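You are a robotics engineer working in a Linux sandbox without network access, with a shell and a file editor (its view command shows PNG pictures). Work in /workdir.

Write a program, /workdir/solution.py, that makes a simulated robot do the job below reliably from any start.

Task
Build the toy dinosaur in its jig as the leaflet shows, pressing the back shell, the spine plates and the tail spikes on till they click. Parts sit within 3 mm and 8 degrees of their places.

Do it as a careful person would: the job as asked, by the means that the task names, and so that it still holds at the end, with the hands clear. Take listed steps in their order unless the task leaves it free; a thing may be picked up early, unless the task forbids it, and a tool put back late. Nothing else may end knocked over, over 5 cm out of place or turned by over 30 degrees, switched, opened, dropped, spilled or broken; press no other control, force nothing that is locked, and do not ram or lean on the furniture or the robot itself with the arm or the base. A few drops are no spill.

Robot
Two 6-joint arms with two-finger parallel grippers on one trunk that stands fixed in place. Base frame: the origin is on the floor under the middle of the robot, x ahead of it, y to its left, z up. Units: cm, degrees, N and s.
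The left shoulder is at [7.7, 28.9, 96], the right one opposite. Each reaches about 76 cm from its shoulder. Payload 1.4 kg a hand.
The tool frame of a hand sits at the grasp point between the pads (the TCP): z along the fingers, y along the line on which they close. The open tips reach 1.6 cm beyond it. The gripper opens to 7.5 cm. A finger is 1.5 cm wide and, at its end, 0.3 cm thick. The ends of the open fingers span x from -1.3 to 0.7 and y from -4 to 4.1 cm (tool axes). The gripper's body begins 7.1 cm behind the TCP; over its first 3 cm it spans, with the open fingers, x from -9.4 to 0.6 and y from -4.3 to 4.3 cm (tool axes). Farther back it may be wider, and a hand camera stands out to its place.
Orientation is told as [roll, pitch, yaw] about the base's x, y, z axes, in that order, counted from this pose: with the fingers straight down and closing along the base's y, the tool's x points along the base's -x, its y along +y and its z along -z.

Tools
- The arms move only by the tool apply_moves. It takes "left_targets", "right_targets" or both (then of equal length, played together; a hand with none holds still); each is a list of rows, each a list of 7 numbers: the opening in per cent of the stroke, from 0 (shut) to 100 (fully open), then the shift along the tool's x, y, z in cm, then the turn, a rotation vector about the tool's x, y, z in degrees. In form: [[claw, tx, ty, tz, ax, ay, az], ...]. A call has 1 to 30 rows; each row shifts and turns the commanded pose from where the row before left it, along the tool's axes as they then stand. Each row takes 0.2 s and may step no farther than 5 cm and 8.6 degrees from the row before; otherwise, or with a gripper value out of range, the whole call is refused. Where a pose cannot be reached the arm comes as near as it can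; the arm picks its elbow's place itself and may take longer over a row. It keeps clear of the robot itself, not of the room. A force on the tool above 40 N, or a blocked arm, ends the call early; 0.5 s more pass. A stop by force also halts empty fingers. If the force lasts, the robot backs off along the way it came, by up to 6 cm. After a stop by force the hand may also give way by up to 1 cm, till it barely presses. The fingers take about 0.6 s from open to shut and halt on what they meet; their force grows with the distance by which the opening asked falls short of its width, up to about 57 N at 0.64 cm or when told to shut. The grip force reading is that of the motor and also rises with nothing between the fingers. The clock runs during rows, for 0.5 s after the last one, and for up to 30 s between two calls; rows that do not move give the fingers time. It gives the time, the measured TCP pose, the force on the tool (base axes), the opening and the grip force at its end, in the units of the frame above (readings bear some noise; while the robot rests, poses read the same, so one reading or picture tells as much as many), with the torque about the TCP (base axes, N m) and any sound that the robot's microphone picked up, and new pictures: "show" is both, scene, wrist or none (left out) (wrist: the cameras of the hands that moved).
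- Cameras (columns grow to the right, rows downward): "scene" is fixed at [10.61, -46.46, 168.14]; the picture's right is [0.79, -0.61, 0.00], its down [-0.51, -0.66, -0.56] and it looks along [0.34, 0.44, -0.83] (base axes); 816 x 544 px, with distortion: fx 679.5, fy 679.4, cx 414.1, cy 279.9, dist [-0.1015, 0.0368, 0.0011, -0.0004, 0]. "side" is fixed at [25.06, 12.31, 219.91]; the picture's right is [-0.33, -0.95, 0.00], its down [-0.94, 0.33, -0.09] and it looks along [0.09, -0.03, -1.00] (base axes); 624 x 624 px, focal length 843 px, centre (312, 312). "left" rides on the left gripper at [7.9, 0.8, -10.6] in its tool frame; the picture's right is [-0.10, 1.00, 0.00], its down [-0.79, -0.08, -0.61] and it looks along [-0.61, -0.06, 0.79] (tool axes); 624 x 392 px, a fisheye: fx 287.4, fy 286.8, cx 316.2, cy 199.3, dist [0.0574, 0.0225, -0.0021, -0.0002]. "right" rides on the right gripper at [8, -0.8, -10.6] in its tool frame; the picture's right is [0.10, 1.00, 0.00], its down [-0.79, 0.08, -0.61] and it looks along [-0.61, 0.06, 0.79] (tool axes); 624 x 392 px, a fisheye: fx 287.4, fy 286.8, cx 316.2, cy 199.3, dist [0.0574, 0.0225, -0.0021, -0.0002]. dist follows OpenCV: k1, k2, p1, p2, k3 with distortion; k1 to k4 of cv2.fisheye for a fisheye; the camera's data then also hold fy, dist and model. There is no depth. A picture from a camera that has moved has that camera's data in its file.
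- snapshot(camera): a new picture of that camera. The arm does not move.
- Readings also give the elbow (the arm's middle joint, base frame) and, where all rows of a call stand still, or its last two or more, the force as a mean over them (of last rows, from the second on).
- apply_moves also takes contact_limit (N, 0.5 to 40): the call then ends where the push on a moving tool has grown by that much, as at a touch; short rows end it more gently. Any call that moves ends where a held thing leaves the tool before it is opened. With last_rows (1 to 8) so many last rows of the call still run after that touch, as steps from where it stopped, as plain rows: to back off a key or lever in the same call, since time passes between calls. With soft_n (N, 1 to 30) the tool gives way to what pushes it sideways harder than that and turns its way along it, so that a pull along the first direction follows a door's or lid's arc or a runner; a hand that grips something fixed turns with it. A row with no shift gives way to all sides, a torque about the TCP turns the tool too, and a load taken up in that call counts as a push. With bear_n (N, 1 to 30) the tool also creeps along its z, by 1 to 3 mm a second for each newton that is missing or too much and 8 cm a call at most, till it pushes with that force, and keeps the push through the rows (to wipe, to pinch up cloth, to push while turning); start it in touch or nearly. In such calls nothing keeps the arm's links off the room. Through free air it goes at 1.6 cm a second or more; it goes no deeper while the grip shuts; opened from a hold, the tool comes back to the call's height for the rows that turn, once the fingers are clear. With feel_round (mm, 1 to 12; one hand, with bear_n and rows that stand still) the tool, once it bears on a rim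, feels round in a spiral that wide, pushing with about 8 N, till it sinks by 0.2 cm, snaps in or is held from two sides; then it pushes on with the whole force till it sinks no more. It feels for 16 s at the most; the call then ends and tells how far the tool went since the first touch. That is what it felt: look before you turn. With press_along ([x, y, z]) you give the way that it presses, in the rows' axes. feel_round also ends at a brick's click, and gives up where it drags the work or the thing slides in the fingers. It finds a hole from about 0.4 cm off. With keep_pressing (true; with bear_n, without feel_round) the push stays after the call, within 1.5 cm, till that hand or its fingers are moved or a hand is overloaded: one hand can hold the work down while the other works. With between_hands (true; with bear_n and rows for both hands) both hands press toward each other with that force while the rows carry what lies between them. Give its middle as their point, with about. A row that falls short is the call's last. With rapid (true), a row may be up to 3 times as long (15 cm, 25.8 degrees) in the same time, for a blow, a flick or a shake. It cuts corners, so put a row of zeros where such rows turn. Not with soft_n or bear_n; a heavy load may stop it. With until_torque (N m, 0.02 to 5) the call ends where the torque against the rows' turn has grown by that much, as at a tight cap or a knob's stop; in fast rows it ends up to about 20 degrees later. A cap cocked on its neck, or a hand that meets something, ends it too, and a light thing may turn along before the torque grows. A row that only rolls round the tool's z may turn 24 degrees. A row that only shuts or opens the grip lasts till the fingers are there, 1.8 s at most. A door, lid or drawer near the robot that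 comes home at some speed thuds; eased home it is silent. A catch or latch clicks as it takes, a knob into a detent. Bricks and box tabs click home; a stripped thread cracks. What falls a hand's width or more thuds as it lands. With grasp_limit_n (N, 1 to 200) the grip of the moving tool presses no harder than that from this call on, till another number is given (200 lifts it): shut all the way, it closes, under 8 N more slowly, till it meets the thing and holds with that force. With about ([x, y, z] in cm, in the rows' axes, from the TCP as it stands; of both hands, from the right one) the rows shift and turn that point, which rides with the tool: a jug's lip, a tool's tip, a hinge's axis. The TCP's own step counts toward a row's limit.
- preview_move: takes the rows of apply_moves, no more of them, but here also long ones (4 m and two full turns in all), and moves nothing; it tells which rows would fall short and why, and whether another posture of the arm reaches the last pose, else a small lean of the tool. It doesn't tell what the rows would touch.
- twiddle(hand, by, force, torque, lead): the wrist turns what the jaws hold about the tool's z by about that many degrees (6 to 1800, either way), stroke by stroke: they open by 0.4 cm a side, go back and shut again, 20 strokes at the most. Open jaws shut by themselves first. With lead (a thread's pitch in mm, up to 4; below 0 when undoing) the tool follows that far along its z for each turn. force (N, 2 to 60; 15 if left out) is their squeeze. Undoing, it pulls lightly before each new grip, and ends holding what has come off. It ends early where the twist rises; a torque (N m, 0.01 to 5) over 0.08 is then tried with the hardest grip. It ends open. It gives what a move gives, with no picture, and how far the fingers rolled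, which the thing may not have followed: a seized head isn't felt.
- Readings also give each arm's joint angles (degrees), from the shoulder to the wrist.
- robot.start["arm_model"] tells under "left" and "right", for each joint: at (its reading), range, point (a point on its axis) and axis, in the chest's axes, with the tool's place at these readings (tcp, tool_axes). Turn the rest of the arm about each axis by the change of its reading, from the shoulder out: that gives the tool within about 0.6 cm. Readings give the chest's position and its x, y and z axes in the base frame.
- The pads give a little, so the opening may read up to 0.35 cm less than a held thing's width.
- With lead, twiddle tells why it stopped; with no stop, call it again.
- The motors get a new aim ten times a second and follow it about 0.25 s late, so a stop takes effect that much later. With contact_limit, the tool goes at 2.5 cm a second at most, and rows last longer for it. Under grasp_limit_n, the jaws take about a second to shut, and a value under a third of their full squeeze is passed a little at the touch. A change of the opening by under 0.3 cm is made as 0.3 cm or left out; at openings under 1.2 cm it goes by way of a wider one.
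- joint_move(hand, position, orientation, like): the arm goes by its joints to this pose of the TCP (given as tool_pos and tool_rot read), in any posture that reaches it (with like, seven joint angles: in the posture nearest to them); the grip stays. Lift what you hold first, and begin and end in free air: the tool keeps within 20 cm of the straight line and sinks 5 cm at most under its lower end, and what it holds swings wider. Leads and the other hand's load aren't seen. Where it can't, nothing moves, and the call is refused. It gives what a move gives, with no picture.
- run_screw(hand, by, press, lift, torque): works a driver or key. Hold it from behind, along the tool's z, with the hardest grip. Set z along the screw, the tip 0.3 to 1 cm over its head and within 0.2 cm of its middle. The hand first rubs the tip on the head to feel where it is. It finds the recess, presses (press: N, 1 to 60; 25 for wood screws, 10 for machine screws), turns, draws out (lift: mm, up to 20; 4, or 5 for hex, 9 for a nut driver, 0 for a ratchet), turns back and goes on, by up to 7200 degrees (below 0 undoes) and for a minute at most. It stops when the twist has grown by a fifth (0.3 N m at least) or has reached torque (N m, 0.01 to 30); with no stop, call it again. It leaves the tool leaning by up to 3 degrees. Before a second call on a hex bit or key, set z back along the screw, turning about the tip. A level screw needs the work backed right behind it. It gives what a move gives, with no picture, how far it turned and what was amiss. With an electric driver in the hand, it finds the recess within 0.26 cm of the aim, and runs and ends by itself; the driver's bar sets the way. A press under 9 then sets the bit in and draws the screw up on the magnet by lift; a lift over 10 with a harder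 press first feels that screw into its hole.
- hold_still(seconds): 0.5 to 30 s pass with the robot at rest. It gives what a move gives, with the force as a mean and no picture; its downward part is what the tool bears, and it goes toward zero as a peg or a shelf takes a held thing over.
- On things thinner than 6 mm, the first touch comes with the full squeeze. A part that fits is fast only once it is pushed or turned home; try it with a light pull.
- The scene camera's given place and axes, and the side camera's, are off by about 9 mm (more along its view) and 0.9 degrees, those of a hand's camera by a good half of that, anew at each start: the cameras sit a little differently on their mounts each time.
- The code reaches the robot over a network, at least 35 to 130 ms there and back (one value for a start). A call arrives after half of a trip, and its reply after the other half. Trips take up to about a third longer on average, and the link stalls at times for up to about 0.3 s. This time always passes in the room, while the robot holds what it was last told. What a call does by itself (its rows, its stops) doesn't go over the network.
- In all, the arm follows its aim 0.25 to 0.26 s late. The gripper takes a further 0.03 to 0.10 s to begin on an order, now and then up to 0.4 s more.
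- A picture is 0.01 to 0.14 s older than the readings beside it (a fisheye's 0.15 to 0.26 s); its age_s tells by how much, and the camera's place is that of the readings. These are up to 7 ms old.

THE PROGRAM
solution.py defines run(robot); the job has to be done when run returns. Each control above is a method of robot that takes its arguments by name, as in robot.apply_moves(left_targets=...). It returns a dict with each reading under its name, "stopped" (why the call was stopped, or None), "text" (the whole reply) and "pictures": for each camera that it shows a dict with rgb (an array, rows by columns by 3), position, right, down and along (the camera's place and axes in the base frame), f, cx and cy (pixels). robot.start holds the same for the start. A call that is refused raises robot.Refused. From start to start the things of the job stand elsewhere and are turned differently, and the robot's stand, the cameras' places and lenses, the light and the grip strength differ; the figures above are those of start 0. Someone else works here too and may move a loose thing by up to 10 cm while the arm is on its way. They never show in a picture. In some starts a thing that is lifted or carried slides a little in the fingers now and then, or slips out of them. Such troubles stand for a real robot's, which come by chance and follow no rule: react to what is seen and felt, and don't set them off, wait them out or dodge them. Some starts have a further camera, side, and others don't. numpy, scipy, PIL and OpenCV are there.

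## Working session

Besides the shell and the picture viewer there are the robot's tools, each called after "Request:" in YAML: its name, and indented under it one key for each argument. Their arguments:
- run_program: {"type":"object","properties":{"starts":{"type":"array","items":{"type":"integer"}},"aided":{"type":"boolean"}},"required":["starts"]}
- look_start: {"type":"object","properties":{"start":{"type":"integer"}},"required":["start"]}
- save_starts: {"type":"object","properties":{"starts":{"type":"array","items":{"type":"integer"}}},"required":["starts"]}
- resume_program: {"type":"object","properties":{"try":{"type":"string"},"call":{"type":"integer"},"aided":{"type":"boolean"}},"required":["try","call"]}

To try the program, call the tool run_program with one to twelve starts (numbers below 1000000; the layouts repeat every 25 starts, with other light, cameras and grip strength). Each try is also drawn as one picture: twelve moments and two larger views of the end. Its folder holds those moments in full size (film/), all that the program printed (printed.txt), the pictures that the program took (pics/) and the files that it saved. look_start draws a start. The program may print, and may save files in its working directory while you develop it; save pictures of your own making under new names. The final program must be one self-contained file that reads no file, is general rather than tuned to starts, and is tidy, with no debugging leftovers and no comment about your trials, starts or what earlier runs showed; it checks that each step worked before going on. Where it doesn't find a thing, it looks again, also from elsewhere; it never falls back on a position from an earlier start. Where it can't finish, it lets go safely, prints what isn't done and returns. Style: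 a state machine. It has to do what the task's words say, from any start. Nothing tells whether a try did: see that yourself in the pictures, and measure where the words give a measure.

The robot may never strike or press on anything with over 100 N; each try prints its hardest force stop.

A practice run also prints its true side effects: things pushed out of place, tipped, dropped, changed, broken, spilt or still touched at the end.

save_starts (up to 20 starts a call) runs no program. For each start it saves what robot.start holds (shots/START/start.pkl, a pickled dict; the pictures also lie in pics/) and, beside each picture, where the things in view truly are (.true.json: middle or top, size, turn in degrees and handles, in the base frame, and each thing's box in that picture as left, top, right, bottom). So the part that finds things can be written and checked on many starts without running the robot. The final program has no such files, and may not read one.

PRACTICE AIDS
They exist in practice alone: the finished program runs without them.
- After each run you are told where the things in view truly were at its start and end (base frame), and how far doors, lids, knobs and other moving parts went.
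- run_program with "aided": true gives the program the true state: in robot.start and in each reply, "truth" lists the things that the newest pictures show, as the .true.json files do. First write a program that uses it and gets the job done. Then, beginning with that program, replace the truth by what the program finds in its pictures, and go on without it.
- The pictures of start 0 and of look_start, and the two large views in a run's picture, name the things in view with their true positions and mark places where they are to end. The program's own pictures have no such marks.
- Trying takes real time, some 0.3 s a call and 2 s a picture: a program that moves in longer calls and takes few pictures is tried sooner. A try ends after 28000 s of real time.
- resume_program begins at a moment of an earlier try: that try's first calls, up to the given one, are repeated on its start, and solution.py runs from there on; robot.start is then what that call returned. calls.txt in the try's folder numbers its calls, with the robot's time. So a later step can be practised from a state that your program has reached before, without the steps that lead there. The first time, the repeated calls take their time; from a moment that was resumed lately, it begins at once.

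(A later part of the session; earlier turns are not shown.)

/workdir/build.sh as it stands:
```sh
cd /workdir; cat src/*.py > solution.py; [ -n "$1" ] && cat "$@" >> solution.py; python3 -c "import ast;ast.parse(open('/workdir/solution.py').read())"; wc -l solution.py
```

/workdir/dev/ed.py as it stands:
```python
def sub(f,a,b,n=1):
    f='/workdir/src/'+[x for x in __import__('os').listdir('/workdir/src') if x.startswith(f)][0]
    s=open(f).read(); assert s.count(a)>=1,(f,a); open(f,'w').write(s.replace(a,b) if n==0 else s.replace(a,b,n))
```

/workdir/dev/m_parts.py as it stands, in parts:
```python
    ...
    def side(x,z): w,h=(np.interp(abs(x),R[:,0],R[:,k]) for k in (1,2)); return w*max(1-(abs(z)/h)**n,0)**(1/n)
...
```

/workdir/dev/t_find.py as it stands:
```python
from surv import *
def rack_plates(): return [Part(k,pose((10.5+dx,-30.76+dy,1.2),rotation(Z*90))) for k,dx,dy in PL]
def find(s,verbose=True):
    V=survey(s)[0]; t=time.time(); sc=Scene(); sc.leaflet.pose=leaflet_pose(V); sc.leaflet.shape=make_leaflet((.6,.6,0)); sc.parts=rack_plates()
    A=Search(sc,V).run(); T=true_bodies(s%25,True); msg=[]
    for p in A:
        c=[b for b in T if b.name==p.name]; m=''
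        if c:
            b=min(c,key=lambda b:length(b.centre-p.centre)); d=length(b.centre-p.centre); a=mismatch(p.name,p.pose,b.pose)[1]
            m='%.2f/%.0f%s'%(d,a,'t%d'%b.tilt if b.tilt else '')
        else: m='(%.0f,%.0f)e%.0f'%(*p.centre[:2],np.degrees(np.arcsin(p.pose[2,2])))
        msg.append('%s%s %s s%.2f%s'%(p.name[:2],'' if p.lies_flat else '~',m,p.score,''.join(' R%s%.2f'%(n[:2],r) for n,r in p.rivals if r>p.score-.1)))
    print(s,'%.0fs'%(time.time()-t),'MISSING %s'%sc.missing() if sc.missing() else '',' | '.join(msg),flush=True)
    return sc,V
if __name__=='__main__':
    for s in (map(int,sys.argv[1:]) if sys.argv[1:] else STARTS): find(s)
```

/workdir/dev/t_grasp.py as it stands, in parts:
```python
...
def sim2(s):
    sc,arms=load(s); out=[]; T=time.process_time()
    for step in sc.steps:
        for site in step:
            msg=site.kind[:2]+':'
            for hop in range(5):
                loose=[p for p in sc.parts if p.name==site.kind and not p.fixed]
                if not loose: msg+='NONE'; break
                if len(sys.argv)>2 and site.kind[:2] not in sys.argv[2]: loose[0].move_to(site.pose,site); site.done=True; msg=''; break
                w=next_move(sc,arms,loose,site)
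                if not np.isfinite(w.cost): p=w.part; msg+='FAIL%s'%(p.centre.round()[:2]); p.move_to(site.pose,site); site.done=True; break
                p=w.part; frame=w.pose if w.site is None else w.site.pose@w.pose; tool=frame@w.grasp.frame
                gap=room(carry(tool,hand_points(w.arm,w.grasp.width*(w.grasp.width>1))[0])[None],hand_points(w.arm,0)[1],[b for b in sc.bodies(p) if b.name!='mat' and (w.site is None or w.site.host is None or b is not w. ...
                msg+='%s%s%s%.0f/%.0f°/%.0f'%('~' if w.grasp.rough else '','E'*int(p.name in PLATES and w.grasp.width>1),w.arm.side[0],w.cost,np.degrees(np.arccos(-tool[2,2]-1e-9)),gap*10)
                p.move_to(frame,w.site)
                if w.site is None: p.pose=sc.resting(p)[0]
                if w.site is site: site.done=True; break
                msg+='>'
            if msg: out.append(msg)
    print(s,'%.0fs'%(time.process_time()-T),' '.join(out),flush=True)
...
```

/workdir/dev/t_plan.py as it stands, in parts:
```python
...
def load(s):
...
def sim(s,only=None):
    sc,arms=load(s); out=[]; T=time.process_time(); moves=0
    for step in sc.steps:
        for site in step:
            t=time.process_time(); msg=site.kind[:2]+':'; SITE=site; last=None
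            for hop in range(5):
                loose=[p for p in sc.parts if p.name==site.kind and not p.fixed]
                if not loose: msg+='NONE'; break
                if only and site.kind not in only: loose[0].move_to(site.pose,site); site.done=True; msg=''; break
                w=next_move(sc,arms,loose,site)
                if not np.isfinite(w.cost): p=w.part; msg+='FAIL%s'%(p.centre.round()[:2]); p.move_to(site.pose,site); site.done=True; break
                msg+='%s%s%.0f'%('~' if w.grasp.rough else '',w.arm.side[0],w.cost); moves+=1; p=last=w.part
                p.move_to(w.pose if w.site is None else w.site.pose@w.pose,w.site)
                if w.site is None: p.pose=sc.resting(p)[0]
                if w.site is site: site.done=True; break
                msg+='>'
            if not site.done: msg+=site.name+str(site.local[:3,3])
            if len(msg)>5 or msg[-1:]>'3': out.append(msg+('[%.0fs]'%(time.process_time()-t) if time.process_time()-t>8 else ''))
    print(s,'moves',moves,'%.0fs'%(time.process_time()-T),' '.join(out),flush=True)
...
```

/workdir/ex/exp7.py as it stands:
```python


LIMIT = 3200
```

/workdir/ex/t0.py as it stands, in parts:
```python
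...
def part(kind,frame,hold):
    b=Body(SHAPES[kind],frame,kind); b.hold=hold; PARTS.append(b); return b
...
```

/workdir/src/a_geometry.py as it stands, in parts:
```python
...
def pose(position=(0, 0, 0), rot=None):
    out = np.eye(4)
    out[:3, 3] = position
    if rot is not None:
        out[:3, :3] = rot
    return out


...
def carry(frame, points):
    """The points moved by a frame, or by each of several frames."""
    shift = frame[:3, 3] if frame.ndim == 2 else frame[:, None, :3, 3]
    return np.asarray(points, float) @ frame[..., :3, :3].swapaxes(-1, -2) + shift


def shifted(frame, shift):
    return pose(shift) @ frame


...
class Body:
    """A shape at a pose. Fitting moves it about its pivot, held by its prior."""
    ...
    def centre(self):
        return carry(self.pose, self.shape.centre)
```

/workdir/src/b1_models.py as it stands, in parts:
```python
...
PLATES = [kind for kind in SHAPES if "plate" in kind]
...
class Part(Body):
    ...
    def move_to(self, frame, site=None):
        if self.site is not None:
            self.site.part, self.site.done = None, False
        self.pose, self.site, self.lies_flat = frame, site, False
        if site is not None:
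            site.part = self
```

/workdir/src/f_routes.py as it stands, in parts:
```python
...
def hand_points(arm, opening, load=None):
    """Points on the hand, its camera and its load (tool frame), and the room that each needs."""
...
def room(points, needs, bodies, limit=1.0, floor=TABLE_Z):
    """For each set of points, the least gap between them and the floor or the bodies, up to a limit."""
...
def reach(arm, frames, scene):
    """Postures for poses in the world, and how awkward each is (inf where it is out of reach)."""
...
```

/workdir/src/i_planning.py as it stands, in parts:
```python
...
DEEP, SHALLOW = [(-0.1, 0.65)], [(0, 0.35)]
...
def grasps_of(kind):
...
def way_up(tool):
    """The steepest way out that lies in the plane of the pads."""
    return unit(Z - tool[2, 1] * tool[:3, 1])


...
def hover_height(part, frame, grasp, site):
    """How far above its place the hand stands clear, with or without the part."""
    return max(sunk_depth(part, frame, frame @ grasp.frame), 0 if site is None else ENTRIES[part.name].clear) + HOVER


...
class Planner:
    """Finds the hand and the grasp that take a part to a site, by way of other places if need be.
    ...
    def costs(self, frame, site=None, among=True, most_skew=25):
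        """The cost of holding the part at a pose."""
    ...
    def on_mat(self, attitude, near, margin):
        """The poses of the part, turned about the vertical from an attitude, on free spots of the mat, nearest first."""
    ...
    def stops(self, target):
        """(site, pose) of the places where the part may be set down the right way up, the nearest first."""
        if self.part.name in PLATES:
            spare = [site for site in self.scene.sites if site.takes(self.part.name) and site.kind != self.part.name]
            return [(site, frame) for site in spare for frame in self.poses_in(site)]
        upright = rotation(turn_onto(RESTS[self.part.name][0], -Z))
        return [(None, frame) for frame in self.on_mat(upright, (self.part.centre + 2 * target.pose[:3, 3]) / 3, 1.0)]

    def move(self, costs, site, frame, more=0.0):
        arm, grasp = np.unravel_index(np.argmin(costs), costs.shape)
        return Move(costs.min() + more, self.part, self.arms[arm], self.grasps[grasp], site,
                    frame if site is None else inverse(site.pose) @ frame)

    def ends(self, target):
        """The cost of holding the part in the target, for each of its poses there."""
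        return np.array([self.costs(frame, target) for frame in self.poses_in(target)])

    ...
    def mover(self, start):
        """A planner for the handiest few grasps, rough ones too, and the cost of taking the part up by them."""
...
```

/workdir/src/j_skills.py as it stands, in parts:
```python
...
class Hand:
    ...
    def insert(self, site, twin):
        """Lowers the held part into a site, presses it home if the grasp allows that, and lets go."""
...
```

```bash
cd /workdir; grep -v "look#\|STATE\|  held\|  lower\|at grasp" runs/031_start26/log.txt | cut -c1-250
```

```text
564 591s PLAN small plate on the back right cost 2.2 from [  5.  -35.8   1.8] to small plate on the back [0. 0. 0.]  [[0.0, -1.0, 0.0], [-0.5, 0.0, -0.87], [0.58, 0.0, 2.19]]
581 613s   width 0.4 of 0.5 force 52.3
582 614s   grasp [-0.2 0.1 -0.5|-0.0 0.3 -0.5] glimpse [-0.3 0.1 0.6|-0.3 -0.2 -0.0]
603 636s   enter 8,12,48 -4,-1,2 > [-0.3 -0.8 3.4|0.0 -0.4 -0.0] 0 b7 b7 [-0.9 -1.1 0.7|-0.2 -0.3 0.1] 5.7
605 638s   seat [-0.2 -0.1 1.7|0.0 -0.5 -0.0] axes [-0.  1.  0.]
608 641s   ! apply_moves None snap 
608 641s   press 17 [-1.4 -4.0 -6.5|-1.1 0.3 -0.1] [-1.9, -1.1, 16.8] ['snap']
619 650s PLAN medium plate on the back right cost 2.0 from [  5.  -40.8   2.1] to medium plate on the back [0. 0. 0.]  [[0.0, -1.0, 0.0], [-0.5, 0.0, -0.87], [0.58, 0.0, 2.19]]
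635 670s   width 0.4 of 0.5 force 51.6
636 671s   grasp [-0.5 0.1 -0.3|0.3 -0.3 -0.3] glimpse [-0.4 0.1 0.6|-0.1 -0.8 0.0]
669 705s   enter 1,4,20 2,-4,2 > [1.3 -0.5 7.8|-0.4 0.0 -0.1] -44 b62 f-2,-5,-1(12) f1,3,-1(17) f1,1,-0(25) f8,18,-2(36) f5,-3,1(42) f25,36,2(53) f22,14,1(51) f32,24,4(60) b60 [-1.5 -0.5 5.4|0.2 2.2 -1.8] 4.3
671 706s   seat [-1.8 -0.4 7.5|0.2 2.4 -1.9] axes [ 0.  1. -0.]
698 731s   enter -7,13,42 -12,5,-4 > [-1.4 -2.3 6.7|-0.5 0.9 0.3] -36 b64 f2,0,1(12) f6,5,0(19) f7,-1,4(24) f11,7,1(32) f13,2,-1(39) f19,11,3(50) f23,4,-3(58) f33,15,-1(60) b61 [-2.7 -0.1 5.6|0.2 1.7 -2.0] 6.4
700 733s   seat [-2.1 0.3 7.3|0.5 1.7 -2.1] axes [ 0.  1. -0.]
708 750s   EXAMINE 2 0.72 [0.2 0.2 -0.8|-0.8 0.7 0.2] [0.72 0.72 0.72 0.72 0.73 0.72]
729 767s   enter -3,2,17 -3,1,2 > [0.1 -0.7 2.9|0.3 0.3 0.1] 0 b7 b7 [-0.0 -0.4 0.7|0.4 0.3 0.0] 6.1
731 769s   seat [0.4 0.6 2.1|0.7 0.3 -0.3] axes [-0.  1.  0.]
734 772s   ! apply_moves None snap 
734 772s   press 17 [-1.5 -3.2 -5.7|-0.6 0.5 -0.1] [0.0, 0.4, 18.2] ['snap']
745 782s PLAN large plate on the back right cost 1.8 from [ 10.5 -30.8   2.3] to large plate on the back [ 0.  0. -0.]  [[0.0, 1.0, 0.0], [0.38, 0.0, -0.92], [-0.47, 0.0, 2.19]]
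762 799s   width 0.4 of 0.5 force 52.0
763 800s   grasp [0.2 0.2 -0.1|-0.5 0.2 -1.0] glimpse [-0.2 0.0 0.3|-0.2 -0.6 -0.3]
788 823s   enter 5,2,17 1,-0,-7 > [-0.8 -0.9 2.6|-0.1 0.9 0.1] 0 b14 b14 [-0.8 -1.4 1.4|-0.4 1.0 0.0] 3.1
790 825s   seat [-0.7 -1.1 2.3|-0.3 1.0 0.0] axes [ 0.  1. -0.]
793 828s   ! apply_moves None snap 
793 828s   press 17 [-0.4 -2.4 -5.1|-0.8 0.3 -0.1] [-2.3, -1.1, 16.1] ['snap']
804 837s PLAN medium plate on the back right cost 1.6 from [  5.  -25.8   2.1] to medium plate on the back [0. 0. 0.]  [[0.0, 1.0, 0.0], [0.38, 0.0, -0.92], [-0.47, 0.0, 2.19]]
822 855s   width 0.4 of 0.5 force 51.6
823 856s   grasp [-0.6 0.3 -1.0|-0.7 0.3 -0.7] glimpse [-0.3 0.1 0.3|-0.4 -0.3 -0.1]
849 880s   enter 9,-1,14 5,-4,4 > [0.4 -1.0 7.2|-0.2 -0.3 -0.1] -40 b68 f1,-3,1(12) f3,6,-3(17) f4,1,-1(22) f17,32,-16(33) f6,32,-55(29) b9 [-3.5 -0.6 0.9|0.1 0.6 0.2] 4.7
851 881s   seat [-2.2 -1.1 1.5|0.2 0.6 0.1] axes [ 0.  1. -0.]
854 884s   ! apply_moves None snap 
854 884s   press 17 [-1.0 -3.1 -4.5|-0.6 -0.0 0.0] [3.4, 3.1, 18.1] ['snap']
865 893s PLAN small plate on the back right cost 1.3 from [  5.  -30.8   1.8] to small plate on the back [ 0. -0.  0.]  [[0.0, -1.0, 0.0], [-0.26, 0.0, -0.97], [0.35, 0.0, 2.17]]
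882 914s   width 0.4 of 0.5 force 51.2
883 914s   grasp [-1.3 0.1 0.4|-0.8 -0.9 -0.2] glimpse [-0.2 0.0 0.3|-0.4 -0.2 -0.1]
912 943s   enter 6,5,11 -0,-5,-26 > [0.5 -1.0 1.2|0.1 -0.2 -0.0] -36 b11 b11 [0.5 -1.2 1.1|0.1 -0.2 -0.1] 3.0
914 944s   seat [0.7 -0.7 1.3|-0.1 -0.0 -0.1] axes [ 0.  1. -0.]
916 946s   ! apply_moves None snap 
916 946s   press 13 [-0.3 -1.4 -3.3|-0.4 0.0 -0.1] [3.8, 4.4, 14.9] ['snap']
927 955s PLAN small plate on the head left cost 5.7 from [ 10.5 -25.8   1.8] to small plate on the head [-0.  0.  0.]  [[0.0, -1.0, 0.0], [-0.79, 0.0, -0.61], [0.84, 0.0, 1.99]]
945 983s   width 0.4 of 0.5 force 51.8
946 984s   grasp [-2.0 -0.4 1.1|0.5 2.4 0.3] glimpse [-1.1 0.1 -0.2|0.2 -0.8 0.1]
970 1008s   enter -18,5,26 -29,1,1 > [-1.2 0.3 6.7|-0.7 -0.3 -0.0] -36 b65 f5,-38,-4(12) f6,-39,-9(0) f9,5,-20(30) f9,-9,-49(23) b4 [-2.5 -0.5 0.4|-0.9 -0.1 0.4] 3.9
972 1009s   seat [-2.1 -1.3 1.0|-1.2 -0.2 0.5] axes [ 0. -1.  0.]
975 1012s   ! apply_moves None snap 
975 1012s   press 17 [-0.8 1.8 -4.8|0.7 0.0 0.2] [0.5, 0.4, 18.2] ['snap']
986 1021s PLAN medium plate on the tail right cost 1.3 from [ 10.5 -35.8   2.1] to medium plate on the tail [0. 0. 0.]  [[0.0, -1.0, 0.0], [-0.13, 0.0, -0.99], [0.23, 0.0, 2.11]]
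1001 1041s Traceback (most recent call last):
  File "solution.py", line 2486, in run
    REC.n = hit[0][0]; builder.run(getattr(builder, hit[0][2])); break
                       ~~~~~~~~~~~^^^^^^^^^^^^^^^^^^^^^^^^^^^^^
  File "solution.py", line 2267, in run
    state = state()
  File "solution.py", line 2357, in fetch
    self.hands[move.arm].take(move.part, move.grasp)
    ~~~~~~~~~~~~~~~~~~~~~~~~~^^^^^^^^^^^^^^^^^^^^^^^
  File "solution.py", line 2093, in take
    if not self.lower(above(0), 0.08, way=way_up(arm.pose)) and length(twist_between(above(0), arm.pose)[:3]) > 0.35:
           ~~~~~~~~~~^^^^^^^^^^^^^^^^^^^^^^^^^^^^^^^^^^^^^^
  File "solution.py", line 1977, in lower
    self.creep(-drop * way, 0.6 * fix, point)
    ~~~~~~~~~~^^^^^^^^^^^^^^^^^^^^^^^^^^^^^^^
  File "solution.py", line 1958, in creep
    self.check(arm.creep(np.r_[shift, 0, 0, 0], fix, point))
               ~~~~~~~~~^^^^^^^^^^^^^^^^^^^^^^^^^^^^^^^^^^^
  File "solution.py", line 1105, in creep
    return self.follow([self.command + step + (self.drag - drag) * JOINT_FRICTION])
           ~~~~~~~~~~~^^^^^^^^^^^^^^^^^^^^^^^^^^^^^^^^^^^^^^^^^^^^^^^^^^^^^^^^^^^^^
  File "solution.py", line 1048, in follow
    self.read(self.robot.apply_moves(**{self.side + "_targets": rows[first:first + 30]},
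              ~~~~~~~~~~~~~~~~~~~~~~^^^^^^^^^^^^^^^^^^^^^^^^^^^^^^^^^^^^^^^^^^^^^^^^^^^^
                                     **{"show": "none", **options}))
                                     ^^^^^^^^^^^^^^^^^^^^^^^^^^^^^^
  File "solution.py", line 2434, in call
    if self.n > globals().get('LIMIT', 4500): raise RuntimeError('call limit')
                                              ^^^^^^^^^^^^^^^^^^^^^^^^^^^^^^^^
RuntimeError: call limit
```

```bash
cd /workdir/dev
cat > t_leg.py <<'E'
from t_plan import *
for s in (25,33):
    sc,arms=load(s)
    b=[p for p in sc.parts if p.name=='belly'][0]; site=sc.steps[0][0]; b.move_to(site.pose,site); site.done=True
    for p in sc.parts:
        if p.name!='leg': continue
        down=p.pose[:3,:3].T@-Z
        pl=Planner(sc,arms,p,grasps_of('leg')); st=pl.costs(p.pose)
        print(s,p.centre.round(1),'down',down.round(2),'takes',np.isfinite(st).sum(1),st.min().round(1))
    gs=grasps_of('leg'); print(len(gs))
    for site in sc.steps[1]:
        e=pl.ends(site).min(0); print(site.local[:3,3],np.isfinite(e).sum(1),e.min(1).round(1))
E
python3 t_leg.py
```

```text
25 [-9.3 34.7  2.9] down [-0.01  0.01 -1.  ] takes [46  0] 0.0
25 [-1.8 42.1  0.4] down [1.   0.   0.04] takes [11  0] 2.5
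25 [-6.4 45.6  2.1] down [-0.   -0.01 -1.  ] takes [22  0] 0.1
25 [12.8  5.4  2.9] down [-0.  0. -1.] takes [4 0] 1.0
486
[ 3.2   2.75 -4.87] [3 3] [5.1 5.1]
[ 3.2  -2.75 -4.87] [0 0] [inf inf]
[-3.2   2.75 -4.87] [3 3] [5.1 5.1]
[-3.2  -2.75 -4.87] [0 0] [inf inf]
33 [-15.3  17.2   2.8] down [-0.   -0.01 -1.  ] takes [44  2] 0.0
33 [-14.5  38.3   2.8] down [-0. -0. -1.] takes [50  0] 0.0
33 [-13.    7.2   2.8] down [-0.  0. -1.] takes [43  6] 0.0
33 [-6.1 42.   0.4] down [-0.98  0.11 -0.17] takes [15  0] 0.4
486
[ 3.2   2.75 -4.87] [3 1] [5.1 7.6]
[ 3.2  -2.75 -4.87] [0 0] [inf inf]
[-3.2   2.75 -4.87] [3 1] [5.1 7.5]
[-3.2  -2.75 -4.87] [0 0] [inf inf]
```

```bash
cd /workdir/dev && cat > t_why2.py <<'E'
from t_plan import *
def why(sc,arms,p,frame,site,show_all=False):
    for g in grasps_of(p.name):
        tool=frame@g.frame; lean=np.degrees(np.arccos(np.clip(-tool[2,2],-1,1))); skew=abs(tool[2,1])
        if lean>62 or skew>.42: continue
        bodies=sc.bodies(p)+[Body(p.shape,frame,'self')]
        for arm in arms:
            up=shifted(tool,way_up(tool)*hover_height(p,frame,g,site))
            r=reach(arm,np.array([tool,up]),sc)[1]
            if not np.isfinite(r).all() and not show_all: continue
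            pts,needs=hand_points(arm,g.opening); lifts=way_up(tool)*np.array([0,.6,1.3,2.2,3.4,5])[:,None,None]
            gaps=[(room(carry(tool,pts)+lifts,needs,[b],.35).min().round(2),b.name) for b in bodies]
            shut=carry(tool,hand_points(arm,g.width*(g.width>1))[0])+lifts[:3]
            oth=[(room(shut,needs,[b],.6).min().round(2),b.name) for b in bodies[:-1] if b.name!='mat']
            print(arm.side[0],'w',g.width,'pen',g.penalty,'z',tool[:3,2].round(2),'x',tool[:3,0].round(1),'reach',r.round(1),'gap',*min(gaps),'others',*min(oth))
if __name__=='__main__':
    sc,arms=load(25)
    b=[p for p in sc.parts if p.name=='belly'][0]; site=sc.steps[0][0]; b.move_to(site.pose,site); site.done=True
    p=[p for p in sc.parts if p.name=='leg'][0]
    for site in sc.steps[1][:2]:
        print(site.pose[:3,3]); why(sc,arms[:1],p,site.pose,site)
E
python3 t_why2.py | grep -v "pen 2.0" | cut -c1-150
```

```text
[-2.75  3.2   1.  ]
l w 2.58 pen 0 z [ 0.  0. -1.] x [-1.  0.  0.] reach [0. 0.] gap -0.25 belly others -0.25 belly
l w 2.58 pen 0 z [ 0.13 -0.   -0.99] x [-1.   0.  -0.1] reach [0. 0.] gap -0.15 belly others -0.15 belly
l w 2.58 pen 0 z [ 0.26 -0.   -0.97] x [-1.   0.  -0.3] reach [0. 0.] gap -0.0 belly others -0.0 belly
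l w 2.58 pen 0 z [ 0.38 -0.   -0.92] x [-0.9  0.  -0.4] reach [0. 0.] gap 0.09 belly others 0.09 belly
l w 2.58 pen 0 z [ 0.5  -0.   -0.87] x [-0.9  0.  -0.5] reach [0. 0.] gap 0.05 belly others 0.05 belly
l w 2.58 pen 0 z [ 0.61 -0.   -0.79] x [-0.8  0.  -0.6] reach [0. 0.] gap 0.02 belly others 0.02 belly
l w 2.58 pen 0 z [ 0.71 -0.   -0.71] x [-0.7  0.  -0.7] reach [0. 0.] gap 0.02 belly others 0.02 belly
l w 2.58 pen 0 z [ 0.79 -0.   -0.61] x [-0.6  0.  -0.8] reach [0. 0.] gap 0.02 belly others 0.02 belly
l w 2.58 pen 0 z [ 0.87 -0.   -0.5 ] x [-0.5  0.  -0.9] reach [0. 0.] gap 0.05 belly others 0.05 belly
l w 2.52 pen 0.5 z [-0.   -0.13 -0.99] x [-0.  -1.   0.1] reach [0.4 0.4] gap -0.34 belly others -0.34 belly
l w 2.52 pen 0.5 z [-0.   -0.26 -0.97] x [-0.  -1.   0.3] reach [0.1 0.1] gap -0.44 belly others -0.44 belly
l w 2.52 pen 0.5 z [-0.   -0.38 -0.92] x [-0.  -0.9  0.4] reach [0. 0.] gap -0.37 belly others -0.37 belly
l w 2.52 pen 0.5 z [-0.   -0.5  -0.87] x [-0.  -0.9  0.5] reach [0. 0.] gap -0.4 belly others -0.4 belly
l w 2.52 pen 0.5 z [-0.   -0.61 -0.79] x [-0.  -0.8  0.6] reach [0. 0.] gap -0.42 belly others -0.42 belly
l w 2.52 pen 0.5 z [-0.   -0.71 -0.71] x [-0.  -0.7  0.7] reach [0. 0.] gap -0.37 belly others -0.37 belly
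l w 2.52 pen 0.5 z [-0.   -0.79 -0.61] x [-0.  -0.6  0.8] reach [0.1 0.1] gap -1.14 jig others -1.2 jig
l w 2.52 pen 0.5 z [-0.   -0.87 -0.5 ] x [-0.  -0.5  0.9] reach [0.5 0.5] gap -1.14 jig others -1.56 jig
l w 2.52 pen 0.5 z [ 0.  0. -1.] x [0. 1. 0.] reach [0. 0.] gap -0.34 belly others -0.34 belly
l w 2.52 pen 0.5 z [-0.   -0.13 -0.99] x [ 0.   1.  -0.1] reach [0. 0.] gap -0.34 belly others -0.34 belly
l w 2.52 pen 0.5 z [-0.   -0.26 -0.97] x [ 0.   1.  -0.3] reach [0. 0.] gap -0.38 belly others -0.38 belly
l w 2.52 pen 0.5 z [-0.   -0.38 -0.92] x [ 0.   0.9 -0.4] reach [0. 0.] gap -0.39 belly others -0.39 belly
l w 2.52 pen 0.5 z [-0.   -0.5  -0.87] x [ 0.   0.9 -0.5] reach [0. 0.] gap -0.4 belly others -0.4 belly
l w 2.52 pen 0.5 z [-0.   -0.61 -0.79] x [ 0.   0.8 -0.6] reach [0. 0.] gap -0.39 belly others -0.39 belly
l w 2.52 pen 0.5 z [-0.   -0.71 -0.71] x [ 0.   0.7 -0.7] reach [0. 0.] gap -0.37 belly others -0.37 belly
l w 2.52 pen 0.5 z [-0.   -0.79 -0.61] x [ 0.   0.6 -0.8] reach [0.1 0.1] gap -0.4 belly others -0.4 belly
l w 2.52 pen 0.5 z [-0.   -0.87 -0.5 ] x [ 0.   0.5 -0.9] reach [0.4 0.4] gap -0.41 belly others -0.41 belly
l w 2.52 pen 0.5 z [ 0.    0.13 -0.99] x [0.  1.  0.1] reach [0.  0.2] gap -0.34 belly others -0.34 belly
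[2.75 3.2  1.  ]
l w 2.58 pen 0 z [ 0.87  0.   -0.5 ] x [-0.5  0.  -0.9] reach [0. 0.] gap -0.46 belly others -0.46 belly
l w 2.58 pen 0 z [ 0.79  0.   -0.61] x [-0.6  0.  -0.8] reach [0. 0.] gap -0.35 belly others -0.35 belly
l w 2.58 pen 0 z [ 0.71  0.   -0.71] x [-0.7  0.  -0.7] reach [0. 0.] gap -0.38 belly others -0.38 belly
l w 2.58 pen 0 z [ 0.61  0.   -0.79] x [-0.8  0.  -0.6] reach [0. 0.] gap -0.23 belly others -0.23 belly
l w 2.58 pen 0 z [ 0.5   0.   -0.87] x [-0.9  0.  -0.5] reach [0. 0.] gap -0.2 belly others -0.2 belly
l w 2.58 pen 0 z [ 0.38  0.   -0.92] x [-0.9  0.  -0.4] reach [0. 0.] gap -0.16 belly others -0.16 belly
l w 2.58 pen 0 z [ 0.26  0.   -0.97] x [-1.   0.  -0.3] reach [0. 0.] gap -0.09 belly others -0.09 belly
l w 2.58 pen 0 z [ 0.13  0.   -0.99] x [-1.   0.  -0.1] reach [0.  0.5] gap 0.02 belly others 0.02 belly
l w 2.52 pen 0.5 z [ 0.   -0.87 -0.5 ] x [ 0.   0.5 -0.9] reach [0.5 0.5] gap -0.41 belly others -0.41 belly
l w 2.52 pen 0.5 z [ 0.   -0.79 -0.61] x [ 0.   0.6 -0.8] reach [0.1 0.1] gap -0.4 belly others -0.4 belly
l w 2.52 pen 0.5 z [ 0.   -0.71 -0.71] x [ 0.   0.7 -0.7] reach [0. 0.] gap -0.37 belly others -0.37 belly
l w 2.52 pen 0.5 z [ 0.   -0.61 -0.79] x [ 0.   0.8 -0.6] reach [0. 0.] gap -0.39 belly others -0.39 belly
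l w 2.52 pen 0.5 z [ 0.   -0.5  -0.87] x [ 0.   0.9 -0.5] reach [0. 0.] gap -0.4 belly others -0.4 belly
l w 2.52 pen 0.5 z [ 0.   -0.38 -0.92] x [ 0.   0.9 -0.4] reach [0. 0.] gap -0.39 belly others -0.39 belly
l w 2.52 pen 0.5 z [ 0.   -0.26 -0.97] x [ 0.   1.  -0.3] reach [0. 0.] gap -0.38 belly others -0.38 belly
l w 2.52 pen 0.5 z [ 0.   -0.13 -0.99] x [ 0.   1.  -0.1] reach [0.  0.4] gap -0.34 belly others -0.34 belly
l w 2.52 pen 0.5 z [ 0.  0. -1.] x [ 0. -1.  0.] reach [0.3 0.3] gap -0.34 belly others -0.34 belly
l w 2.52 pen 0.5 z [ 0.    0.13 -0.99] x [ 0.  -1.  -0.1] reach [0.9 1.3] gap -0.34 belly others -0.34 belly
l w 2.52 pen 0.5 z [ 0.   -0.87 -0.5 ] x [ 0.  -0.5  0.9] reach [0.5 0.5] gap -1.14 jig others -1.56 jig
l w 2.52 pen 0.5 z [ 0.   -0.79 -0.61] x [ 0.  -0.6  0.8] reach [0.1 0.1] gap -1.14 jig others -1.2 jig
l w 2.52 pen 0.5 z [ 0.   -0.71 -0.71] x [ 0.  -0.7  0.7] reach [0. 0.] gap -0.37 belly others -0.37 belly
l w 2.52 pen 0.5 z [ 0.   -0.61 -0.79] x [ 0.  -0.8  0.6] reach [0. 0.] gap -0.42 belly others -0.42 belly
l w 2.52 pen 0.5 z [ 0.   -0.5  -0.87] x [ 0.  -0.9  0.5] reach [0. 0.] gap -0.4 belly others -0.4 belly
l w 2.52 pen 0.5 z [ 0.   -0.38 -0.92] x [ 0.  -0.9  0.4] reach [0. 0.] gap -0.37 belly others -0.37 belly
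l w 2.52 pen 0.5 z [ 0.   -0.26 -0.97] x [ 0.  -1.   0.3] reach [0. 0.] gap -0.44 belly others -0.44 belly
l w 2.52 pen 0.5 z [ 0.   -0.13 -0.99] x [ 0.  -1.   0.1] reach [0.1 0.1] gap -0.34 belly others -0.34 belly
```

```bash
cd /workdir && cat > /tmp/e1.py <<'E'
import sys; sys.path.insert(0,'/workdir/dev')
from ed import sub
sub('i','"leg": [((0.885, 0, 4.2), Y, 2.58, DEEP, 0), ((0.51, 0, 4.4), X, 2.52, SHALLOW, 0.5),','"leg": [((0.885, 0, 4.2), Y, 2.58, DEEP, 0), ((1.2, 0, 4.4), Y, 2.58, [(0, 0.6)], 0.2),\n            ((0.51, 0, 4.4), X, 2.52, SHALLOW, 0.5),')
E
python3 /tmp/e1.py; bash build.sh ex/zlog.py ex/exp7.py; cd dev; python3 t_leg.py | grep '^\['; (timeout 570 python3 t_plan.py 25 26 27 28 29 30 31 32 > /tmp/p1.txt 2>&1 &  timeout 570 python3 t_plan.py 33 34 37 38 45 46 47 > /tmp/p2.txt 2>&1; wait); cat /tmp/p1.txt /tmp/p2.txt
```

```text
2497 solution.py
[ 3.2   2.75 -4.87] [11 10] [1.6 1.6]
[ 3.2  -2.75 -4.87] [5 1] [1.4 5. ]
[-3.2   2.75 -4.87] [11 11] [1.6 1.6]
[-3.2  -2.75 -4.87] [3 3] [2.6 2.7]
[ 3.2   2.75 -4.87] [11  3] [1.6 2.9]
[ 3.2  -2.75 -4.87] [5 0] [1.3 inf]
[-3.2   2.75 -4.87] [11  5] [1.6 2.4]
[-3.2  -2.75 -4.87] [4 0] [1.6 inf]
25 moves 27 80s le:l8>l2 le:~l17>l11>l3[30s] he:l4 me:r4 sm:r4 sm:r6 sp:r6 sp:r11>r6 sp:~r27>r11>r6[14s] sp:~r18>r6[13s]
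26 moves 28 63s le:l6>l2 le:l7>l2 ba:l7>l2[11s] sm:r4 sm:r8>l3 sp:r13>l6 sp:r12>l6 sp:r16>l9[16s] sp:r16>l6
27 moves 30 56s le:l4 le:l12>r5 he:r4>l0 ba:l13>l4 me:r8>r3 la:r10>r3 sm:r8 me:r6 sm:r9>r1 sp:r6 sp:r12>r6 sp:~r21>r12>r6[14s] sp:~r26>r7[11s]
28 moves 28 126s le:l6>r2 le:l7>l2 le:l6>l1 ba:l6 sp:l6 sp:l6 sp:r23>r20>r20>r20>r20>tail spike[ 8.11 -0.9   1.41][87s] sp:r12>r7
29 moves 30 114s le:l6>l2 me:r7>l1 me:r7>l2 sm:l4 sp:r10>l5 sp:r10>l5 sp:~r24>l18>l18>l18>l18>tail spike[ 8.11 -0.9   1.41][75s] sp:l11>l6
30 moves 27 99s le:l5 le:l6>l2 le:l7>l1 ba:~l12>l2[56s] la:r4 sm:r8>l1 sp:r6 sp:r11>r6 sp:r12>r6 sp:r16>r6
33 moves 32 105s le:l4 le:l6>l2 le:l13>l8>l2[26s] ba:~l26>l2[34s] sm:r8>l1 me:r8>l2 la:r10>l2 me:r8>l2 sm:r13>l1 me:r7 sm:r11>r2 sp:r5 sp:r10 sp:r13>r6 sp:~l22>r6[12s]
34 moves 27 72s le:l6>l2 ta:~r11>r1[16s] ba:l8>l2[8s] sp:r12>l7 sp:r11>l7 sp:r12>l6 sp:~l17>l6[11s]
37 moves 27 62s le:l4 he:r7>l0 ba:l7>l2 sm:r7>l1 sp:r10>l6 sp:r10>r6 sp:r10>l6 sp:~r15>r6[13s]
38 moves 27 88s le:l4 le:l6>r2 le:~l56>r1[31s] ba:l6>r2[14s] sp:r10>r6 sp:r10>r6 sp:r11>r6 sp:~r18>r6[12s]
45 moves 28 138s le:~l8>l1[28s] he:r5>l0 sp:r6 sp:l12>r6[9s] sp:r24>r20>r20>r21>r20>tail spike[ 8.11 -0.9   1.41][71s] sp:r13>l8
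```

```bash
cd /workdir/dev && cat > t_sp.py <<'E'
from t_why2 import *
for s in map(int,sys.argv[1].split(',')):
    sc,arms=load(s)
    for step in sc.steps[:-1]:
        for site in step:
            p=[p for p in sc.parts if p.name==site.kind and not p.fixed][0]; p.move_to(site.pose,site); site.done=True
    gs=grasps_of('spike')
    for site in sc.steps[-1]:
        p=[p for p in sc.parts if p.name==site.kind and not p.fixed][0]
        pl=Planner(sc,arms,p,gs); e=pl.ends(site)
        L=np.array([np.degrees(np.arccos(-g.frame[2,2]-1e-9)) for g in gs]).round(); cam=np.array([np.sign(g.frame[2,0]) for g in gs])
        print(s,site.local[:2,3],{(int(l),int(c)):float(e[:,:,(L==l)&(cam==c)].min().round(1)) for l in (0,30,45,52,60) for c in (1,-1) if ((L==l)&(cam==c)).any() and np.isfinite(e[:,:,(L==l)&(cam==c)].min())})
        p.move_to(site.pose,site); site.done=True
E
python3 t_sp.py 28,29,45,25
```

```text
28 [8.11 0.9 ] {(30, 1): 4.9, (30, -1): 4.9, (45, 1): 4.1, (45, -1): 6.4, (60, 1): 2.6, (60, -1): 7.2}
28 [10.51  0.9 ] {(30, 1): 4.1, (30, -1): 4.1, (45, 1): 3.9, (45, -1): 6.4, (60, 1): 2.5, (60, -1): 7.1}
28 [ 8.11 -0.9 ] {(30, 1): 4.3, (30, -1): 3.4, (45, 1): 4.0, (45, -1): 5.6, (60, 1): 6.8, (60, -1): 7.2}
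28 [10.51 -0.9 ] {(30, 1): 3.6, (30, -1): 3.5, (45, 1): 3.7, (45, -1): 5.6, (60, 1): 3.1, (60, -1): 6.9}
29 [8.11 0.9 ] {(30, 1): 4.9, (30, -1): 4.9, (45, 1): 4.0, (45, -1): 6.4, (60, 1): 2.6, (60, -1): 7.2}
29 [10.51  0.9 ] {(30, 1): 4.5, (30, -1): 4.6, (45, 1): 4.2, (45, -1): 6.6, (60, 1): 2.6, (60, -1): 7.1}
29 [ 8.11 -0.9 ] {(30, 1): 4.9, (30, -1): 3.4, (45, 1): 4.0, (45, -1): 5.6, (60, 1): 2.6, (60, -1): 7.1}
29 [10.51 -0.9 ] {(30, 1): 4.1, (30, -1): 3.5, (45, 1): 3.7, (45, -1): 5.6, (60, 1): 2.6, (60, -1): 6.7}
45 [8.11 0.9 ] {(30, 1): 4.9, (30, -1): 4.9, (45, 1): 4.0, (45, -1): 6.4, (60, 1): 2.5, (60, -1): 7.2}
45 [10.51  0.9 ] {(30, 1): 4.1, (30, -1): 4.1, (45, 1): 4.1, (45, -1): 6.0, (60, 1): 2.7, (60, -1): 7.1}
45 [ 8.11 -0.9 ] {(30, 1): 4.2, (30, -1): 3.4, (45, 1): 4.5, (45, -1): 5.7, (60, 1): 7.8, (60, -1): 7.2}
45 [10.51 -0.9 ] {(30, 1): 3.7, (30, -1): 3.5, (45, 1): 4.2, (45, -1): 5.6, (60, 1): 3.1, (60, -1): 6.7}
25 [8.11 0.9 ] {(30, 1): 5.0, (30, -1): 4.9, (45, 1): 4.1, (45, -1): 6.5, (60, 1): 2.8, (60, -1): 7.2}
25 [10.51  0.9 ] {(30, 1): 4.7, (30, -1): 4.6, (45, 1): 4.3, (45, -1): 6.6, (60, 1): 2.7, (60, -1): 7.1}
25 [ 8.11 -0.9 ] {(30, 1): 5.9, (30, -1): 3.4, (45, 1): 4.5, (45, -1): 5.6, (60, 1): 2.5, (60, -1): 7.1}
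25 [10.51 -0.9 ] {(30, 1): 8.1, (30, -1): 3.5, (45, 1): 4.3, (45, -1): 5.6, (60, 1): 2.9, (60, -1): 6.7}/workdir/dev/t_sp.py:11: RuntimeWarning: invalid value encountered in arccos
  L=np.array([np.degrees(np.arccos(-g.frame[2,2]-1e-9)) for g in gs]).round(); cam=np.array([np.sign(g.frame[2,0]) for g in gs])
```

```bash
cd /workdir && cat > /tmp/e1.py <<'E'
import sys; sys.path.insert(0,'/workdir/dev')
from ed import sub
sub('i','''            stops = [(None, frame) for frame in self.on_mat(self.part.pose[:3, :3], target.pose[:3, 3], 2.0)[:480]]
        moves = [mover.move(start + np.inf, None, self.part.pose)]
        for site, frame in stops[::5 if len(stops) > 120 else 1]:
''','''            stops += [(None, frame) for frame in self.on_mat(self.part.pose[:3, :3], target.pose[:3, 3], 2.0)[:480:5]]
        moves = [mover.move(start + np.inf, None, self.part.pose)]
        for site, frame in stops:
''')
E
python3 /tmp/e1.py; bash build.sh ex/zlog.py ex/exp7.py; cd dev; (timeout 570 python3 t_plan.py 28 31 32 46 > /tmp/p1.txt 2>&1 &  timeout 570 python3 t_plan.py 29 45 47 > /tmp/p2.txt 2>&1; wait); cat /tmp/p1.txt /tmp/p2.txt
```

```text
2497 solution.py
28 moves 25 57s le:l6>r2 le:l7>l2 le:l6>l1 ba:l6 sp:l6 sp:l6 sp:r19>r11[21s] sp:r18>r7
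31 moves 23 49s ba:l5 me:r4 sm:r5 sp:l6 sp:r10>r6 sp:~r18>l6[15s] sp:~r13>l6[14s]
32 moves 26 76s he:r4>l0 ba:~l11>l2[42s] sm:r6 me:r8>l2 la:r10>l2 me:r4 sm:r13>l2 me:r7 sm:r11>r2 sp:r9 sp:r11 sp:~r21>l6[10s] sp:NONEtail spike[10.51 -0.9   1.41]
46 moves 44 247s le:l8>l2 le:l9>l3[28s] ta:~r11>l0[14s] ba:~l12>l2[35s] me:r9>r4 la:r11>l1 me:r9>l2 sm:r56>r56>r59>~l55>l56>small plate on the back[-4.8   0.    3.12][30s] sm:~l55>~l55>~l55>~r55>~l55>small plate on the head[1.71 0.   2.68][49s] me:r12>l2 sm:~l55>~l55>~l55>~l55>~l55>small plate on the tail[4.3  0.   2.14][35s] sp:r10 sp:r10>l6 sp:r51>l14>l10[32s] sp:r11>l6
29 moves 27 56s le:l6>l2 me:r7>l1 me:r7>l2 sm:l4 sp:r10>l5 sp:r10>l5 sp:~r22>l9[9s] sp:~r21>l6[13s]
45 moves 26 96s le:~l8>l1[36s] he:r5>l0 sp:r6 sp:l12>r6[9s] sp:r20>r11[16s] sp:~r26>r13>l8[14s]
47 moves 28 128s le:l6>l2 le:l6>l2 le:~l19>l1[39s] he:r61>l1[34s] ba:l4 sm:l4 la:r4 me:r4 sm:r8>l1 sp:l4 sp:l10>r6 sp:r14>r6 sp:~l18>r6[19s]
```

```bash
cd /workdir/dev && python3 t_grasp.py 46 sm,me,la | cut -c1-600; cat > t_x.py <<'E'
from t_why2 import *
sc,arms=load(46)
print([(p.name,p.centre.round(1).tolist()) for p in sc.parts if p.name not in PLATES], arms[1].calibration.base[:3,3])
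for p in sc.parts:
    if p.name=='small plate':
        pl=Planner(sc,arms,p,grasps_of(p.name)); st=pl.costs(p.pose,p.site)
        print(p.centre.round(1),np.isfinite(st).sum(1),st.min().round(1))
E
python3 t_x.py
```

```text
46 9s sm:r9/38°/5>l2/30°/9 me:r9/30°/9>l2/30°/8 la:Er11/38°/9>l2/23°/5 me:r4/45°/4 sm:r3/45°/4 sm:Er13/30°/3>l2/30°/5 me:Er7/30°/2 sm:Er11/30°/6>r2/30°/8
[('head', [1.7, -49.4, 1.0]), ('leg', [6.9, 36.5, 2.9]), ('leg', [-16.5, 15.2, 2.8]), ('leg', [-6.1, 19.1, 2.9]), ('leg', [-6.1, 41.6, 0.6]), ('tail', [11.2, -16.0, 1.3]), ('back', [13.7, 25.4, 2.1]), ('spike', [-16.0, -15.4, 0.7]), ('spike', [-5.5, -32.6, 0.7]), ('spike', [-7.0, -39.7, 0.6]), ('belly', [0.5, 24.8, 1.3]), ('spike', [-16.8, -25.7, 0.6])] [-50.536 -10.207 -73.817]
[ 10.5 -25.8   1.8] [0 9] 2.2
[ 10.5 -40.8   1.8] [ 0 11] 2.1
[  5.  -30.8   1.8] [ 0 28] 0.7
[  5.  -35.8   1.8] [ 0 32] 0.7
```

```bash
cd /workdir/dev && sed -i 's/p.move_to(w.pose if w.site is None else w.site.pose@w.pose,w.site)/p.move_to(w.pose if w.site is None else w.site.pose,w.site)/' t_plan.py && sed -i 's/p.move_to(frame,w.site)/p.move_to(frame if w.site is None else w.site.pose,w.site)/' t_grasp.py && cat ../ex/exp7.py && cat ev.py ../lg.sh
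```

```text
LIMIT = 3200
# ev.py RUN_startN [from] [to] : short list of events
import sys,re,glob
a,b=[int(x) for x in sys.argv[2:4]]+[0,99999][len(sys.argv[2:4]):]
for f in sorted(glob.glob('/workdir/runs/%s*/log.txt'%sys.argv[1])):
  o=['==',f.split('/')[3]]
  sh=lambda s:s.replace(' on the ','@').replace(' plate','').replace('stopped in row ','r').replace('hand): the arm was ','').replace('the ','').replace(' shell','')
  for l in open(f):
    w=l.split()
    if 'Error' in l: o.append(l)
    if len(w)<3 or not w[0].isdigit() or not a<=int(w[0])<=b: continue
    n,k=w[0],w[2]
    if k=='PLAN':
        m=re.match(r'PLAN (.*) (left|right) cost (\S+) from (\[.*?\]) to (.*?) (\[.*?\]) (rough)?',' '.join(w[2:])+' ')
        o.append('| %s %s %s%.0f%s'%(n,sh(m[1]),m[2][0],float(m[3]),'' if m[5]==m[1] else '->'+(m[6] if m[5]=='None' else sh(m[5]))+(m[7] or '')))
    elif k=='enter': o.append('e'+re.search(r'> (\S+)',l)[1])
    elif k=='press': o.append('p'+w[3]+('S' if 'snap' in l else ''))
    elif k=='EXAMINE':
        v=[float(x) for x in re.search(r'\[(.*?)\]',l)[1].replace('|',' ').split()]
        o.append('X(%s %.1fmm %.0fd)'%(w[4],sum(x*x for x in v[:3])**.5,sum(x*x for x in v[3:])**.5))
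    elif k in('MISHAP','REPLAN','GONE','REFUSED','NO','NOTE'): o.append('<%s %s>'%(n,sh(' '.join(w[2+(k in('MISHAP','NOTE')):]))[:38]))
    elif k=='!' and ('pop' in l or 'thud' in l): o.append('<%s %s>'%(n,' '.join(w[4:])[:30]))
    elif k=='missing' and w[3]!='[]': o.append(' '.join(w[2:]))
  print(' '.join(o))
# lg.sh RUN_startN from to [grep -v pattern]
awk -v a=$2 -v b=$3 '$1>=a && $1<=b' /workdir/runs/$1*/log.txt | grep -v "${4:-STATE}" | cut -d' ' -f1,3- | cut -c1-${W:-230}
```

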